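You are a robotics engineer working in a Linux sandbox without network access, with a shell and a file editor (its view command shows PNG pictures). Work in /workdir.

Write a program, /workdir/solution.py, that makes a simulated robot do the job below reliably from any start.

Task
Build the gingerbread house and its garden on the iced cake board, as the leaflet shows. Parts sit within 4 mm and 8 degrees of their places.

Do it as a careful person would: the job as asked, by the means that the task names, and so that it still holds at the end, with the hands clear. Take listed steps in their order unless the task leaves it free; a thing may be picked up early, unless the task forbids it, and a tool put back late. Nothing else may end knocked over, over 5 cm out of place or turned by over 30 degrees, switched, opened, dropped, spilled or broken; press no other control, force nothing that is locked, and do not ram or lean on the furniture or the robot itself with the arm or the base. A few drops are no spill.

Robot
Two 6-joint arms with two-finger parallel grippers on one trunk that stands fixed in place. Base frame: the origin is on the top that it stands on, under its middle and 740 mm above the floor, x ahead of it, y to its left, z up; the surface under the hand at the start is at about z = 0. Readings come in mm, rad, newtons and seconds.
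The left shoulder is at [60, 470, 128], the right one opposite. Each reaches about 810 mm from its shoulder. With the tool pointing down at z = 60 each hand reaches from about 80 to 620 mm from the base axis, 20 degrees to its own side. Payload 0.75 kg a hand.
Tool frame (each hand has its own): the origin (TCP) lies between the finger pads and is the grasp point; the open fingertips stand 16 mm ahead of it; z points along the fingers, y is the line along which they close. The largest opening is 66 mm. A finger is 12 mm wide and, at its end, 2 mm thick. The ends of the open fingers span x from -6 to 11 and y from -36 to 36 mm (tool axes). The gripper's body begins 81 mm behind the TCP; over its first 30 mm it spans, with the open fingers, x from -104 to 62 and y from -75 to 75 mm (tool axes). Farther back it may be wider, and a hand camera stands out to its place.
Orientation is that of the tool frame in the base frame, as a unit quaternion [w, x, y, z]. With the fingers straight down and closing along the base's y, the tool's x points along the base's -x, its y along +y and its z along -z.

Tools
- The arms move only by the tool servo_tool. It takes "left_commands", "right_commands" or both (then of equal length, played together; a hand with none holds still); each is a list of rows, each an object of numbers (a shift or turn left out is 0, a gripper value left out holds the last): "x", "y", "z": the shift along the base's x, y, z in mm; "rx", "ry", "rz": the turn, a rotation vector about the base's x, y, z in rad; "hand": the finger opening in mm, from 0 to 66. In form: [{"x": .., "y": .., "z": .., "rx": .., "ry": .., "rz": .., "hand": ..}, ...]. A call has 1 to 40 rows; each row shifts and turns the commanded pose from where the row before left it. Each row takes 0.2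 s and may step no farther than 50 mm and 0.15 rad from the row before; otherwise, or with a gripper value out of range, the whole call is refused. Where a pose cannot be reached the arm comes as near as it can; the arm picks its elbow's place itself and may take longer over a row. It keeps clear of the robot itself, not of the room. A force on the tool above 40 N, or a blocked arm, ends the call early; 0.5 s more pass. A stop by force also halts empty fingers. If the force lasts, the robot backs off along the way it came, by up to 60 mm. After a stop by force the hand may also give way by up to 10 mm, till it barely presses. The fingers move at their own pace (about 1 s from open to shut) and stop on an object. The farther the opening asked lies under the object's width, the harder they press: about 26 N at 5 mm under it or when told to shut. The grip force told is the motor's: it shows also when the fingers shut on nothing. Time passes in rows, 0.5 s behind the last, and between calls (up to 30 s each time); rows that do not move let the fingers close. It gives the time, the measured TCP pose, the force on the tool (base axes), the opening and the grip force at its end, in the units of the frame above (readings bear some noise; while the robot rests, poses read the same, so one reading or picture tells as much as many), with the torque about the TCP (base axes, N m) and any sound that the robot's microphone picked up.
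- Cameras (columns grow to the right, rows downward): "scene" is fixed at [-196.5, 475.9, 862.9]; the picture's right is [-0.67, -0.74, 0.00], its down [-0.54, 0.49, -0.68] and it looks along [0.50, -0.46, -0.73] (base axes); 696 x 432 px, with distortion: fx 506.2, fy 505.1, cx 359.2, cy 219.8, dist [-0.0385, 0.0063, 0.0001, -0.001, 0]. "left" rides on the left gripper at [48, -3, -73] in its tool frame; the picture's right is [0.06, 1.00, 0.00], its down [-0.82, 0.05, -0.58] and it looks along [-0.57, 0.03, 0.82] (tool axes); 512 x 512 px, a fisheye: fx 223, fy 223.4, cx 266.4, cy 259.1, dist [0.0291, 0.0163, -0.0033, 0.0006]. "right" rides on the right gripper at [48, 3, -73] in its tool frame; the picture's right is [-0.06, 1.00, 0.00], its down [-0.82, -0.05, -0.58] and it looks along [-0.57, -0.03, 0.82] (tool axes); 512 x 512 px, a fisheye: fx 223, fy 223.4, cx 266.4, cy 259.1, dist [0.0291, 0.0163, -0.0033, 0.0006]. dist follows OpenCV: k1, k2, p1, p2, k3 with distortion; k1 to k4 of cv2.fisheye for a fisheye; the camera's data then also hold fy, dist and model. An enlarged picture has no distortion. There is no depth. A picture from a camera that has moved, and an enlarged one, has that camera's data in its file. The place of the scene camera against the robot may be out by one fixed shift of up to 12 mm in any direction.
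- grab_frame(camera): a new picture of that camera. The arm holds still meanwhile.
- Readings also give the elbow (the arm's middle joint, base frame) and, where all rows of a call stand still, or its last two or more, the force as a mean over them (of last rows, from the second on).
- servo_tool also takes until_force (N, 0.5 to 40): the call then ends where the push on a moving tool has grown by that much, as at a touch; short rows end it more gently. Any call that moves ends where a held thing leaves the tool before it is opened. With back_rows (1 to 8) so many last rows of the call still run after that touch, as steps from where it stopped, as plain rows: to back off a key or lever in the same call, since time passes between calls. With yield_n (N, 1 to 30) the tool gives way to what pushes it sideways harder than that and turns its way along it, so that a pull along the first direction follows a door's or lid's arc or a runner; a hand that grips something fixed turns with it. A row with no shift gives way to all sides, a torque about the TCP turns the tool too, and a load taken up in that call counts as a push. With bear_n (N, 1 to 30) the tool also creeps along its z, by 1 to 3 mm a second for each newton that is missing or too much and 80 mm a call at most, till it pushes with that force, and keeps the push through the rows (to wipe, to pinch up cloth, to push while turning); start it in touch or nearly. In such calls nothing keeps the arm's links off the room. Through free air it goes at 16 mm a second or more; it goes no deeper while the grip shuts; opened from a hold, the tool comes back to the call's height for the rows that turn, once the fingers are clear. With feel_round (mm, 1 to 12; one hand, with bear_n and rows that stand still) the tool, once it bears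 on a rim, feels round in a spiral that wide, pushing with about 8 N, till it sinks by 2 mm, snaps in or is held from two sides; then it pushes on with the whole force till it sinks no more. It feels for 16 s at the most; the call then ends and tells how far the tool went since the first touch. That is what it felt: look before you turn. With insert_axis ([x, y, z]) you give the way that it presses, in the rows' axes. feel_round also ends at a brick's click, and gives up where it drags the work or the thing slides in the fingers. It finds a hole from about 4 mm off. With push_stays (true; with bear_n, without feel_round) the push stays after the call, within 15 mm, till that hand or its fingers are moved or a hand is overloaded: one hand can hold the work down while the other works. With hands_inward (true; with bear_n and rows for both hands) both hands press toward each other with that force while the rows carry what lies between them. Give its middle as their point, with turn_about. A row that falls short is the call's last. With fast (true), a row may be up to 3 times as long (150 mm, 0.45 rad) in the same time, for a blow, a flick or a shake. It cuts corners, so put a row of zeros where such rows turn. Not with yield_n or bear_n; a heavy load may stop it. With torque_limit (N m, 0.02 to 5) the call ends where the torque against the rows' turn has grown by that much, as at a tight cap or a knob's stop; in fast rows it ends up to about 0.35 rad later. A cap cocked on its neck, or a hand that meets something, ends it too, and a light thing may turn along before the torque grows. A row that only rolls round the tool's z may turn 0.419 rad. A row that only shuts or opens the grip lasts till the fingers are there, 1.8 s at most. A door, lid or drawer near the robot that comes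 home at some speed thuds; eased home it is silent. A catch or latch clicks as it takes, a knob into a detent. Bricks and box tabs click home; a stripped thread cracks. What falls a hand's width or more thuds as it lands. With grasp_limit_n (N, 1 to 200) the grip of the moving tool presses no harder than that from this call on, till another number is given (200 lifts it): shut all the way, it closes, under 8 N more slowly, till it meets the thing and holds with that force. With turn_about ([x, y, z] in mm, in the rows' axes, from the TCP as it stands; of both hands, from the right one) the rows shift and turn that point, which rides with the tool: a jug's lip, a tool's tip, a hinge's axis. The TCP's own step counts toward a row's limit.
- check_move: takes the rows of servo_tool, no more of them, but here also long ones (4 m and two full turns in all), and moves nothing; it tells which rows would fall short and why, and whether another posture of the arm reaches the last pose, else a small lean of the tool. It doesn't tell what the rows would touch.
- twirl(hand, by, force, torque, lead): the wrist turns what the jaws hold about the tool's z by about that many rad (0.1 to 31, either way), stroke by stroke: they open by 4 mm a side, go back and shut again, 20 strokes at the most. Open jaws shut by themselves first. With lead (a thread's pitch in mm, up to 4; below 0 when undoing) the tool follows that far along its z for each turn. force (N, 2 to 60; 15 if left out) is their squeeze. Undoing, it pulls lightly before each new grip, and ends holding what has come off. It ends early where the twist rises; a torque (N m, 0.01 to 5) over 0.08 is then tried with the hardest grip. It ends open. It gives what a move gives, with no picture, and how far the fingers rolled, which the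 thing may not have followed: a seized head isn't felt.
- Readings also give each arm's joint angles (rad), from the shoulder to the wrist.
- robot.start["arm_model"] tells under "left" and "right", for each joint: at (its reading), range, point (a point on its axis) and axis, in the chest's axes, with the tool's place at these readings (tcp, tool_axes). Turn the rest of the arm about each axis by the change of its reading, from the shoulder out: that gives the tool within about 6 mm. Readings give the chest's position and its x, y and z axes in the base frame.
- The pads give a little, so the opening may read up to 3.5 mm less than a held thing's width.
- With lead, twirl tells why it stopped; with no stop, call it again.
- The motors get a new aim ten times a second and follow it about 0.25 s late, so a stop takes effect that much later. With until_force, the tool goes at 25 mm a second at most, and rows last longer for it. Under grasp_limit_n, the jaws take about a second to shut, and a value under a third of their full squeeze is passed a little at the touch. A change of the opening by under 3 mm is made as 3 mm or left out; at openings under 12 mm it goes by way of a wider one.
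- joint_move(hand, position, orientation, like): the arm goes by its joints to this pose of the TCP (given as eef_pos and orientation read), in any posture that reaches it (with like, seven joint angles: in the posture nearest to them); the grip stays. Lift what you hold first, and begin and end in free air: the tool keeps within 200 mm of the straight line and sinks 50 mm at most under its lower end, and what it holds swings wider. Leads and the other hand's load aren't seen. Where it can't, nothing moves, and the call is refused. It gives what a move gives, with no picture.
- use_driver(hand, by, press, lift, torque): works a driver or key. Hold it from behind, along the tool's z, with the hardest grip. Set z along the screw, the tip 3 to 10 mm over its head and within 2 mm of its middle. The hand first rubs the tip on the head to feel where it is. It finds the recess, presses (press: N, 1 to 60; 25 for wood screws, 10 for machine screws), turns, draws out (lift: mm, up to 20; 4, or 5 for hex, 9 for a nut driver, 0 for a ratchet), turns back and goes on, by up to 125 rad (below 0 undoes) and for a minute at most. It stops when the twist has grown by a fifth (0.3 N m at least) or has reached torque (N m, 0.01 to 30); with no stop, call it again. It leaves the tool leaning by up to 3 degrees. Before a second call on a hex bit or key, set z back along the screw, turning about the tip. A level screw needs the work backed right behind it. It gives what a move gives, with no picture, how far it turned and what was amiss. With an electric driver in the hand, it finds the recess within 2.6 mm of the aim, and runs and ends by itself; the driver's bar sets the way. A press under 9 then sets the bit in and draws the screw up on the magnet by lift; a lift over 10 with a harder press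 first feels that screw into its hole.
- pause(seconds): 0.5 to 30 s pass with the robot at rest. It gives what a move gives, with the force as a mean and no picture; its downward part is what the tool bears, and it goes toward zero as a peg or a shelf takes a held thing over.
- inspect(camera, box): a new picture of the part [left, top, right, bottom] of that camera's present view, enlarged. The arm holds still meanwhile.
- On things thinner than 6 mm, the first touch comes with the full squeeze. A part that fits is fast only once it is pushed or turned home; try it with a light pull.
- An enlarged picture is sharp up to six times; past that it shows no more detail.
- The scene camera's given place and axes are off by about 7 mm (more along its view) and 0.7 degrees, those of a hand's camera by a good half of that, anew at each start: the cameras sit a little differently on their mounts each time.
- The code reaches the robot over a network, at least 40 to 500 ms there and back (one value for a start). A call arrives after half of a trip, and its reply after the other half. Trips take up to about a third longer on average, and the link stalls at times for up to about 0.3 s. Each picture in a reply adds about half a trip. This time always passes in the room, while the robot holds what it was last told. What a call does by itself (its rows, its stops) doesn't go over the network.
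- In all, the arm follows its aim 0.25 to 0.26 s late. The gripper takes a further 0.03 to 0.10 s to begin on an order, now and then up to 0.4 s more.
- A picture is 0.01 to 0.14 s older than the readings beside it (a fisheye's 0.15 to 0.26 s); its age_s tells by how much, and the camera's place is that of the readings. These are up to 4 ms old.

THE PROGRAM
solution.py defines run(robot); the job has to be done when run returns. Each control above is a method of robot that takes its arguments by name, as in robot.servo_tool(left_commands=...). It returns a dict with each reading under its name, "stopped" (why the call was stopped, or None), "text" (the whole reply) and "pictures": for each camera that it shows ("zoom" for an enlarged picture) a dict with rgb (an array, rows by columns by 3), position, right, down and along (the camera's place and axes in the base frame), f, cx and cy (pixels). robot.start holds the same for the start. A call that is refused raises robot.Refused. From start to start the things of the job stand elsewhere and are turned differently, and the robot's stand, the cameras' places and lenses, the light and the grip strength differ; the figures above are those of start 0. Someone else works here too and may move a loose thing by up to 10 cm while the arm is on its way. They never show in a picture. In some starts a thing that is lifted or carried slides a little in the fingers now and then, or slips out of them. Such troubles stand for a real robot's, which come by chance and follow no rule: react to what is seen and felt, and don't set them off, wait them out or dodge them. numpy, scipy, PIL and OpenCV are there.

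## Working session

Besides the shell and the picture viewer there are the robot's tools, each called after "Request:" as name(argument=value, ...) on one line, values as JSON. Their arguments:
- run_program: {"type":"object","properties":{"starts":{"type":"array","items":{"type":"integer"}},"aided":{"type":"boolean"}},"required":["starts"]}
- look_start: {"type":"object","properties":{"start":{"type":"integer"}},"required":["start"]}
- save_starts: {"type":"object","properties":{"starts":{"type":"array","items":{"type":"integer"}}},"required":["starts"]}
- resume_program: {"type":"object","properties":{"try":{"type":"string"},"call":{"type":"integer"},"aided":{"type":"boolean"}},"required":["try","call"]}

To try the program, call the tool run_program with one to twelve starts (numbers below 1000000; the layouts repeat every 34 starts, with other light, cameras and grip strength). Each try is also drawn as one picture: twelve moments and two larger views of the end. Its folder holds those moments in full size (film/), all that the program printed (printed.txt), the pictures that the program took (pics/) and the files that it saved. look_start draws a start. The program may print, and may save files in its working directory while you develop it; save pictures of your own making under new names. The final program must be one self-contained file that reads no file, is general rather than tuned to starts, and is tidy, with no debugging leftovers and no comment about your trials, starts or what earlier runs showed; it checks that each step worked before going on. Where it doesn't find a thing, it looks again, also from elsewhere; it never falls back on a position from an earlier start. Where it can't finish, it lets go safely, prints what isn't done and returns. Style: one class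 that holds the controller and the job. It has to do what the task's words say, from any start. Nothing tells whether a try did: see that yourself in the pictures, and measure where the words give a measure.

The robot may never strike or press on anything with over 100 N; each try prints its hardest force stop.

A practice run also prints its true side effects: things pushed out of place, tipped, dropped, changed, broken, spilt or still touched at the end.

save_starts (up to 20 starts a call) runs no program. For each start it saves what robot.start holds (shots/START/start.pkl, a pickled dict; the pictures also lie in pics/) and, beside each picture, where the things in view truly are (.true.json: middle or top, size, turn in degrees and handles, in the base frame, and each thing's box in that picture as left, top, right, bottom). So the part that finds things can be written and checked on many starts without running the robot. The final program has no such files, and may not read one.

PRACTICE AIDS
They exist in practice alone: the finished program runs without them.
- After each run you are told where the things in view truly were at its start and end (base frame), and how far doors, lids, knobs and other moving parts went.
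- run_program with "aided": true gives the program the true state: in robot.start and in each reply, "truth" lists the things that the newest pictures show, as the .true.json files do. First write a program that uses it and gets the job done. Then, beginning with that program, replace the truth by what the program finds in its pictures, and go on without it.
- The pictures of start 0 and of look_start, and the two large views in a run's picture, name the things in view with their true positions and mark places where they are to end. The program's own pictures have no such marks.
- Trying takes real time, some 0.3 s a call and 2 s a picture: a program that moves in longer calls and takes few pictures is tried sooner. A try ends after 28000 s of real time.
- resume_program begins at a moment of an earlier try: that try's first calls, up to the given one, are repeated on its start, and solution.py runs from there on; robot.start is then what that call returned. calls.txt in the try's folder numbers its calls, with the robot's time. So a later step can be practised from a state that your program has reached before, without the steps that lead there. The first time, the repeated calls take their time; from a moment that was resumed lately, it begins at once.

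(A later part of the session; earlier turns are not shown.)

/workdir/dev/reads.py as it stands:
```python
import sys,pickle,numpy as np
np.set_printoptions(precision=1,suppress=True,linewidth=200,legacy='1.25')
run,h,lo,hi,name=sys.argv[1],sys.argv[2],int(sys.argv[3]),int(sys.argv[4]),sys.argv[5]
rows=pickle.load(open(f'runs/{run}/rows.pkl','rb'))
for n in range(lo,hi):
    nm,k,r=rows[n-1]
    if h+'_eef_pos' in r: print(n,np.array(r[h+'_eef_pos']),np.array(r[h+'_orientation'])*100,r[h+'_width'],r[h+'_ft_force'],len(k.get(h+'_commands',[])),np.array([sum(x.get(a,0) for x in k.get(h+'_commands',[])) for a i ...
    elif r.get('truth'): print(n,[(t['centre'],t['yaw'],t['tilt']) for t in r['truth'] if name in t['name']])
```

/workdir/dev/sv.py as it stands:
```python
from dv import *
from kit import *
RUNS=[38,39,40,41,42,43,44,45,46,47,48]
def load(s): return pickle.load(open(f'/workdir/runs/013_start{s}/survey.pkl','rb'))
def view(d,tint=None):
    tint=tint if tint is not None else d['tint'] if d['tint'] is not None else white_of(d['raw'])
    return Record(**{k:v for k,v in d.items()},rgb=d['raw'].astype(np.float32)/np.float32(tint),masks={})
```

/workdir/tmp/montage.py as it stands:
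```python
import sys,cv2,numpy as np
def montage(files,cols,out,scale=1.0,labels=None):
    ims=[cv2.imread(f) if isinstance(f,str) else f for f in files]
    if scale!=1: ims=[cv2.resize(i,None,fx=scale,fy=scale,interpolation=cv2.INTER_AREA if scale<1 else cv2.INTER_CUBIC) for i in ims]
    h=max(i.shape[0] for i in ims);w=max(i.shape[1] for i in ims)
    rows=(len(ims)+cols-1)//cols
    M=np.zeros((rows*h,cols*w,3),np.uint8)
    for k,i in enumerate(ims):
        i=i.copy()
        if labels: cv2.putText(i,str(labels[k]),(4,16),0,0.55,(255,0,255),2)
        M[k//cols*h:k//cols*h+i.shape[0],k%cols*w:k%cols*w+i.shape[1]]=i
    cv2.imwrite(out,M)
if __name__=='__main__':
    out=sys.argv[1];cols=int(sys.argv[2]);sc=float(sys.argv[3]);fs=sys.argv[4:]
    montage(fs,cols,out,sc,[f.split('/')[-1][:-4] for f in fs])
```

View /workdir/tmp/m.png

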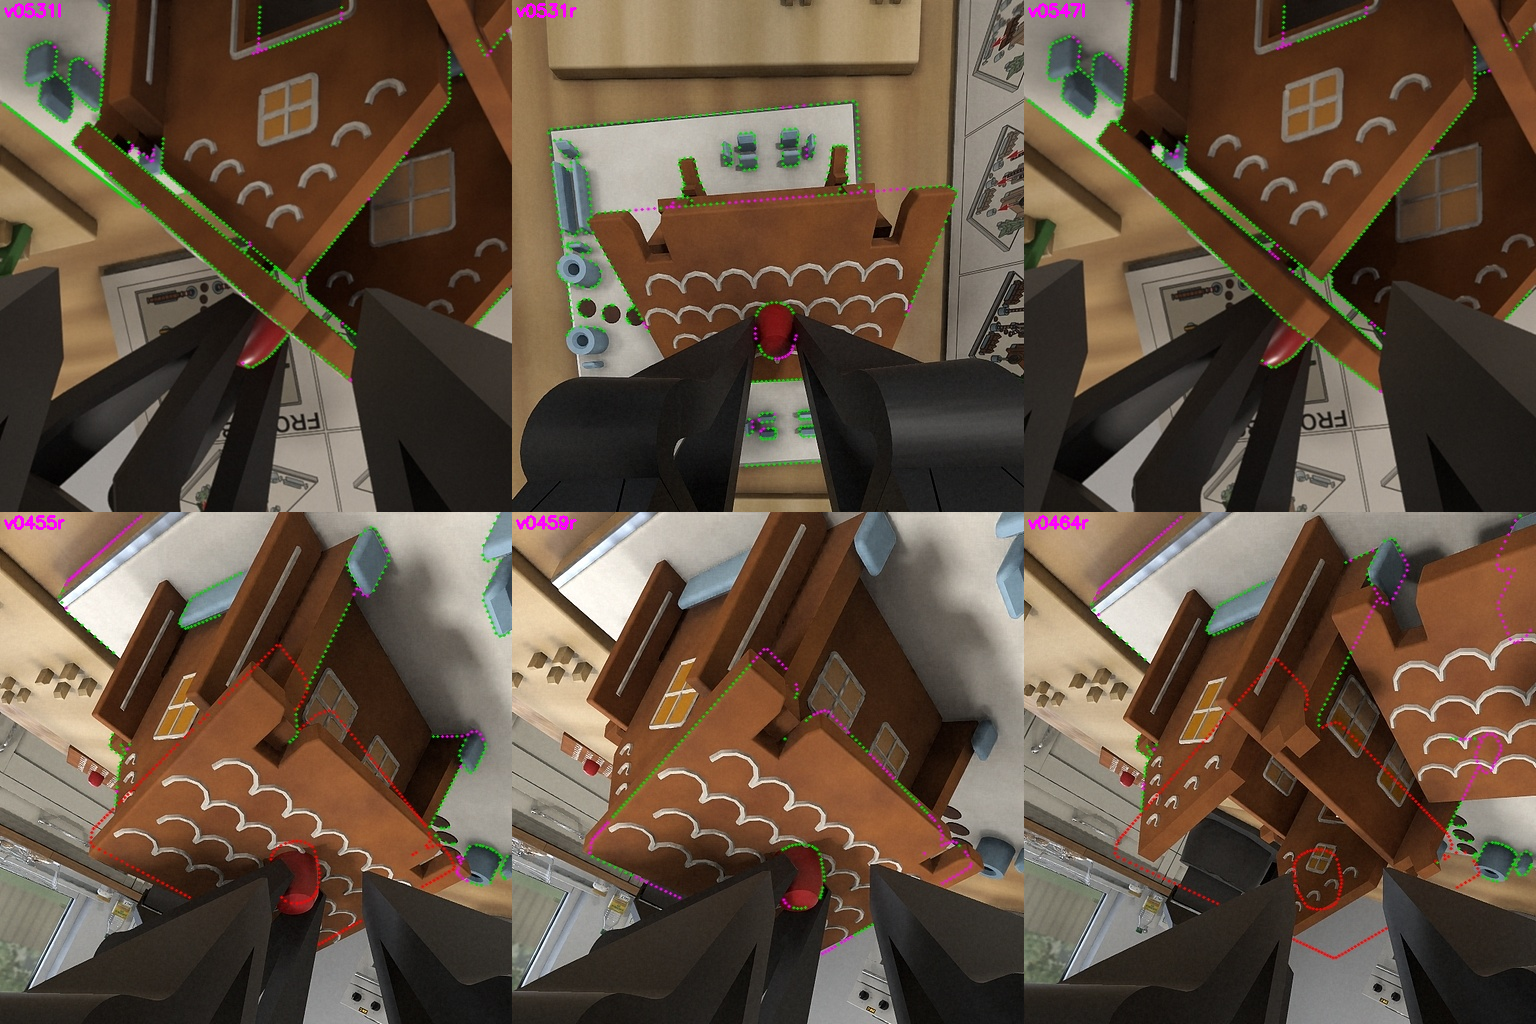

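```bash
cd /workdir && awk '/ROUTE pointed/{c++} c==2' runs/016_start42/log.txt | grep -E "ROUTE|DOWN|PLACED|see [lr]+ (split|pointed)|down" | sed -E "s/\[[^]]*'[^]]*\] moved/mv/; s/ +/ /g; s/array//g; s/-top tree| tree//" | awk '/down/{d++; if(d%4!=1) next} {print}' | cut -c1-125 | tail -32; python3 dev/reads.py 016_start42 xx 860 904 tree | awk 'NR%3==1' | sed -E 's/\.0//g' | cut -c1-170
```

```text
[813 2008s] ROUTE pointed [('right', ([ 0., 0., 46.]), ([-0.5 , 0. , -0.87])), ('left', ([-14., 0., 19.]), ([ 0.71, 0. , -0.7
[817 2019s] see r pointed q0.96 mv [-2.6 -0.5 3.9] [-2.5 0.9 0.3] err [-1.5 1.3 4.2] 0.3
[821 2024s] see r pointed q0.97 mv [-0.1 -0. -0.1] [ 0. -0. 0.1] err [-1.5 1.2 4.1] 0.4
[832 2058s] see r pointed q0.73 mv [-0.7 -0.2 -3.3] [-1.3 0.9 0.7] err [ 0.3 -0.1 0.6] 0.6
[835 2070s] see l pointed q0.94 mv [ 0.5 0.1 -0.3] [-0. -0.4 -0.2] err [ 0.4 -0.8 0.2] 0.4
[839 2080s] see l pointed q0.92 mv [ 0.1 0.1 -0. ] [ 0.1 -0. -0. ] err [-0.3 -0.1 0.4] 0.3
[852 2120s] see lr pointed q0.92 mv [-0.4 0.5 -0.1] [-0.1 -0.1 0.5] err [-0.6 -0.1 0.7] 0.4
[854 2124s] see lr split q0.85 mv [ 0. 0. -0.1] [0.1 0. 0.1] err [-0.2 -0.5 -0.3] -0.1
[854 2124s] see lr pointed q0.93 mv [ 0. 0. -0.] [ 0. -0. 0.] err [-0.7 -0.3 1.1] 0.4
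[859 2135s] see lr split q0.86 mv [ 0. -0. -0.] [0. 0. 0.] err [-0.2 -0.5 -0.4] -0.1
[859 2135s] see lr pointed q0.95 mv [ 0. 0. -0.] [ 0. -0. 0.1] err [-0.3 -0.3 1.4] 0.1
[868 2153s] down lost 0.0 h 61.9 [ 0.57 -0.93 -0. ] [-0.15 -0.19 -0.13] [1.5, 0.5, 5.0]
[872 2161s] down lost 0.0 h 50.6 [ 0.11 0.3 -0. ] [ 0.04 -0.15 0.24] [2.6, 0.3, 6.0]
[876 2169s] down lost 0.0 h 37.9 [ 0.25 -0.52 -0. ] [ 0.04 0.09 -0.25] [1.8, -0.7, 4.6]
[880 2177s] down lost 0.0 h 25.5 [-1.11 0.69 0.01] [ 0.15 0.01 -0.01] [2.9, 0.3, 4.5]
[884 2187s] down lost 0.0 h 13.2 [ 0.8 -0.77 -0. ] [-0.07 0.07 -0.07] [-7.7, 4.6, 2.7]
[888 2200s] down lost 0.0 h 0.5 [ 0.21 -0.23 -0. ] [0.11 0.21 0.08] [-8.7, 5.3, 2.8]
[894 2219s] see lr split q0.89 mv [ 0.3 0.2 -0.7] [ 0.1 -0.4 0.8] err [ 0.6 -0.3 -1.2] 0.7
[894 2220s] see lr pointed q0.89 mv [-0.3 0.3 0.2] [ 0.7 0.4 -0.6] err [-0.2 -0.4 0.5] -0.3
[894 2220s] DOWN 0 True height 0.0 top 0.2
[899 2250s] see lr split q0.01 [] moved [0. 0. 0.] [0. 0. 0.] err [ 1.8 1.9 -1.2] 0.7
[899 2250s] see lr pointed q0.08 [] moved [0. 0. 0.] [0. 0. 0.] err [2.9 1.8 0.5] -0.3
[901 2253s] see lr pointed q0.54 mv [-3.1 10.7 -3. ] [-10.1 0.2 3.4] err [-14.2 -1.4 -3.1] 3.1
[903 2256s] see lr pointed q0.55 mv [0. 1.3 2.5] [-1.8 0.2 -0.3] err [-16.6 -1.2 -0.9] 2.9
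[903 2256s] PLACED pointed attempt 0 True miss 16.85 mm 12.47 deg
860 [([361, -92, 45], 0, 0), ([362, 109, 118], 90, 0), ([361, 110, 45], 180, 0), ([361, -91, 50], 90, 0)]
863 [([361, -92, 45], 0, 0), ([359, 111, 111], 90, 0), ([361, 110, 45], 180, 0), ([361, -91, 50], 90, 0)]
866 [([361, -92, 45], 0, 0), ([360, 110, 114], 90, 0), ([361, 110, 45], 180, 0), ([361, -91, 50], 90, 0)]
869 [([361, -92, 45], 0, 0), ([360, 109, 108], 89, 0), ([361, 110, 45], 180, 0), ([361, -91, 50], 90, 0)]
872 [([361, -92, 45], 0, 0), ([360, 110, 101], 90, 0), ([361, 110, 45], 180, 0), ([361, -91, 50], 90, 0)]
875 [([361, -92, 45], 0, 0), ([360, 109, 91], 89, 0), ([361, 110, 45], 180, 0), ([361, -91, 50], 90, 0)]
878 [([361, -92, 45], 0, 0), ([362, 110, 82], 90, 0), ([361, 110, 45], 180, 0), ([361, -91, 50], 90, 0)]
881 [([361, -92, 45], 0, 0), ([360, 109, 73], 89, 0), ([360, 110, 45], 180, 1), ([361, -91, 50], 90, 0)]
884 [([361, -92, 45], 0, 0), ([361, 109, 64], 89, 0), ([360, 109, 45], 180, 4), ([361, -91, 50], 90, 0)]
887 [([361, -92, 45], 0, 0), ([359, 110, 54], 89, 0), ([360, 111, 45], 180, 0), ([361, -91, 50], 90, 0)]
890 [([361, -92, 45], 0, 0), ([361, 109, 50], 90, 1), ([361, 110, 45], 180, 0), ([361, -91, 50], 90, 0)]
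893 [([361, -92, 45], 0, 0), ([362, 108, 50], 90, 1), ([361, 110, 45], 180, 0), ([362, -92, 50], 90, 0)]
896 [([361, -93, 45], -1, 0), ([364, 108, 50], 90, 1), ([363, 109, 45], 180, 0), ([362, -92, 50], 89, 0)]
899 [([363, -70, 45], 1, 0), ([358, 133, 50], 91, 0), ([357, 133, 45], -179, 0), ([363, -69, 50], 91, 0)]
902 [([363, -70, 45], 1, 0), ([358, 133, 50], 91, 0), ([357, 133, 45], -179, 0), ([363, -69, 50], 91, 0)]
```

```bash
cd /workdir && python3 dev/reads.py 016_start42 left 886 900 zzz | grep -v '\[\]' | cut -c1-150; python3 tmp/montage.py tmp/m.png 4 0.75 runs/016_start42/v0{894l,894r,899l,899r}.jpg; grep -E "^\[8(13|4[0-9]|5[0-2]) " runs/016_start42/log.txt | grep -E "way|ROUTE" | cut -c1-220
```

```text
886 [365.3 133.4  49.1] [ 29.3  68.1 -61.5  26.9] 5.1 [3.6, 0.7, 4.2] 3 [-2.2 -0.4 -3. ]
887 [365.2 134.2  44.8] [ 29.3  68.1 -61.6  26.7] 5.1 [-1.1, -0.5, 4.4] 3 [ 2.3  1.8 -3. ]
888 [366.5 133.4  41.7] [ 29.4  68.2 -61.4  26.6] 5.1 [-8.7, 5.3, 2.8] 3 [ 4.  -2.4  0. ]
889 [367.3 133.4  40.8] [ 29.2  68.1 -61.4  27.1] 5.1 [2.8, 0.2, 5.4] 3 [-3.1  2.  -6. ]
890 [367.4 133.4  40.8] [ 29.4  68.  -61.4  27.2] 5.1 [1.6, 1.3, 7.3] 3 [-1.5 -0.4 -3. ]
891 [367.4 133.3  40.6] [ 29.4  68.1 -61.2  27.6] 5.1 [-3.2, 2.5, 10.3] 3 [-1.7 -0.6 -3. ]
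892 [368.2 132.8  40.4] [ 29.2  67.9 -61.3  27.9] 5.1 [3.9, 1.3, 4.1] 2 [ 5.2 -3.  13.9]
895 [368.8 132.7  40.5] [ 29.   67.8 -61.4  28.2] 5.1 [4.1, 1.2, 3.1] 2 [ 0.8 -0.5 -0.2]
896 [367.6 131.9  40.5] [ 29.   67.8 -61.4  28.1] 13.4 [0.0, 1.3, -1.5] 2 [0. 0. 0.]
897 [364.4 160.3  64.1] [ 28.9  67.8 -61.6  28. ] 20.2 [9.7, -6.2, -6.4] 8 [-3.7 30.  30.3]
[813 2008s] ROUTE pointed tree [('right', array([ 0.,  0., 46.]), array([-0.5 ,  0.  , -0.87])), ('left', array([-14.,   0.,  19.]), array([ 0.71,  0.  , -0.71]))] 8.939945374010858
[813 2008s] way left 2 [ 17. -14.  98.  -0.  96.  17.]
[847 2096s] way right 1 [ 17. -14.  98.  -0.  96.  17.]
[848 2104s] way left 2 [ 32.   8. 113.  59.  46.  89.]
[849 2108s] way right 2 [ 75.  28.  77. -41.  48.  28.]
```

View /workdir/tmp/m.png

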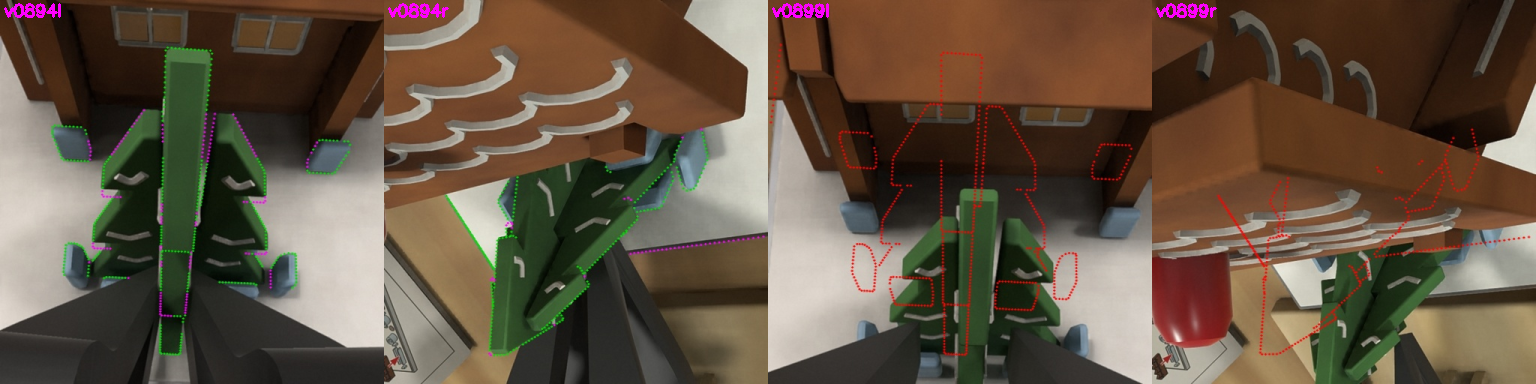

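```bash
cd /workdir
tail -3 runs/016_start37/calls.txt | cut -c1-200; ls -la --time-style=full-iso runs/016_start37/log.txt runs/016_start37/film.png runs/016_start37/start.pkl runs/016_start36/log.txt | awk '{print $7,$9}'; free -g | head -2; cat dev/resurvey.py | head -30; cat dev/sub.py
```

```text
901 1728.8 s servo_tool
902 1728.9 s grab_frame
903 1733.1 s servo_tool
00:58:50.300201868 runs/016_start36/log.txt
00:00:00.000000000 runs/016_start37/film.png
00:35:06.188141801 runs/016_start37/log.txt
00:00:11.540053453 runs/016_start37/start.pkl
               total        used        free      shared  buff/cache   available
Mem:               3           0           3           0           0           3
"""resurvey.py run n [picture] : runs find_parts again on a dumped survey"""
from sv import *
from find import *
K=make_kinds(); nm={id(v):k for k,v in K.items()}
run,n=sys.argv[1],int(sys.argv[2]); D=pickle.load(open(f'/workdir/runs/{run}/survey{n}.pkl','rb'))
V=[fixed(view(d)) for d in D['views']]
known=[placed(board_body() if k=='board' else K[k].body,T) for k,T,f in D['things'] if f]
t=time.time(); F=find_parts(V,[K[k] for k,T,f in D['things'] if not f],known); print(len(F),'%.0fs'%(time.time()-t))
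for c,mass,at,f in TRACE: print('  %s %.1f'%('+' if any(f is g for g in F) else '-',mass),at,'%-15s %.2f %5d'%(nm[id(f.sort)],f.score,f.gain),f.T[:3,3].round(),'yaw %.0f up%.2f'%(heading(f.T),f.T[2,2]))
if len(sys.argv)>3:
    ims=[]
    for v in V:
        im=np.ascontiguousarray(v.raw[:,:,::-1]); c=covered(v,known+[b for g in F for b in bodies_of(g)[:1]])
        cv2.drawContours(im,cv2.findContours(c,cv2.RETR_LIST,cv2.CHAIN_APPROX_NONE)[0],-1,(255,0,255),1); ims.append(im[:380])
    k=[int(x) for x in sys.argv[3].split(',')]; cv2.imwrite('/workdir/tmp/m.png',np.vstack([np.hstack([ims[j] for j in k[i:i+3]]) for i in range(0,len(k),3)]))
def sub(f,*pairs):
    s=open(f).read()
    for a,b in pairs:
        assert s.count(a)==1,(f,a,s.count(a)); s=s.replace(a,b)
    open(f,'w').write(s)
def between(f,a,b):
    s=open(f).read(); i=s.index(a); return s[i:s.index(b,i)] if b else s[i:]
```

```bash
cd /workdir && ls && wc -l src/*.py dev/*.py
```

```text
dev
pics
runs
shots
solution.py
src
start0
tmp
    70 src/arm.py
   168 src/find.py
   231 src/geo.py
   619 src/job.py
   168 src/kit.py
   257 src/plan.py
   178 src/vision.py
   170 src/world.py
    26 dev/boardfit.py
    25 dev/boardfit2.py
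     9 dev/boardtest.py
    40 dev/cam.py
    62 dev/devjob.py
    66 dev/dv.py
    43 dev/ekf1.py
    37 dev/exp_fine.py
    30 dev/exp_fric.py
    26 dev/exp_two.py
    38 dev/explib.py
    35 dev/explib2.py
    53 dev/fake.py
    10 dev/findtest.py
    11 dev/fine1.py
    22 dev/fingerfit.py
    17 dev/fits.py
    16 dev/fric1.py
    18 dev/fric2.py
    28 dev/kin0.py
    31 dev/kin1.py
    31 dev/kin2.py
    35 dev/kin3.py
     6 dev/kin4.py
    54 dev/kitfit.py
    32 dev/kitp.py
    34 dev/lag3.py
    17 dev/lags.py
     9 dev/lags2.py
    11 dev/logwrap.py
     7 dev/main1.py
    15 dev/main2.py
    10 dev/masks.py
    11 dev/noway.py
     8 dev/pic.py
    40 dev/plantest.py
    12 dev/plot.py
     8 dev/reads.py
    25 dev/rect.py
    50 dev/replay.py
    15 dev/resurvey.py
    19 dev/st.py
     7 dev/sub.py
     7 dev/sv.py
    14 dev/t.py
     9 dev/truthlog.py
   247 dev/vision_old.py
  3237 total
```

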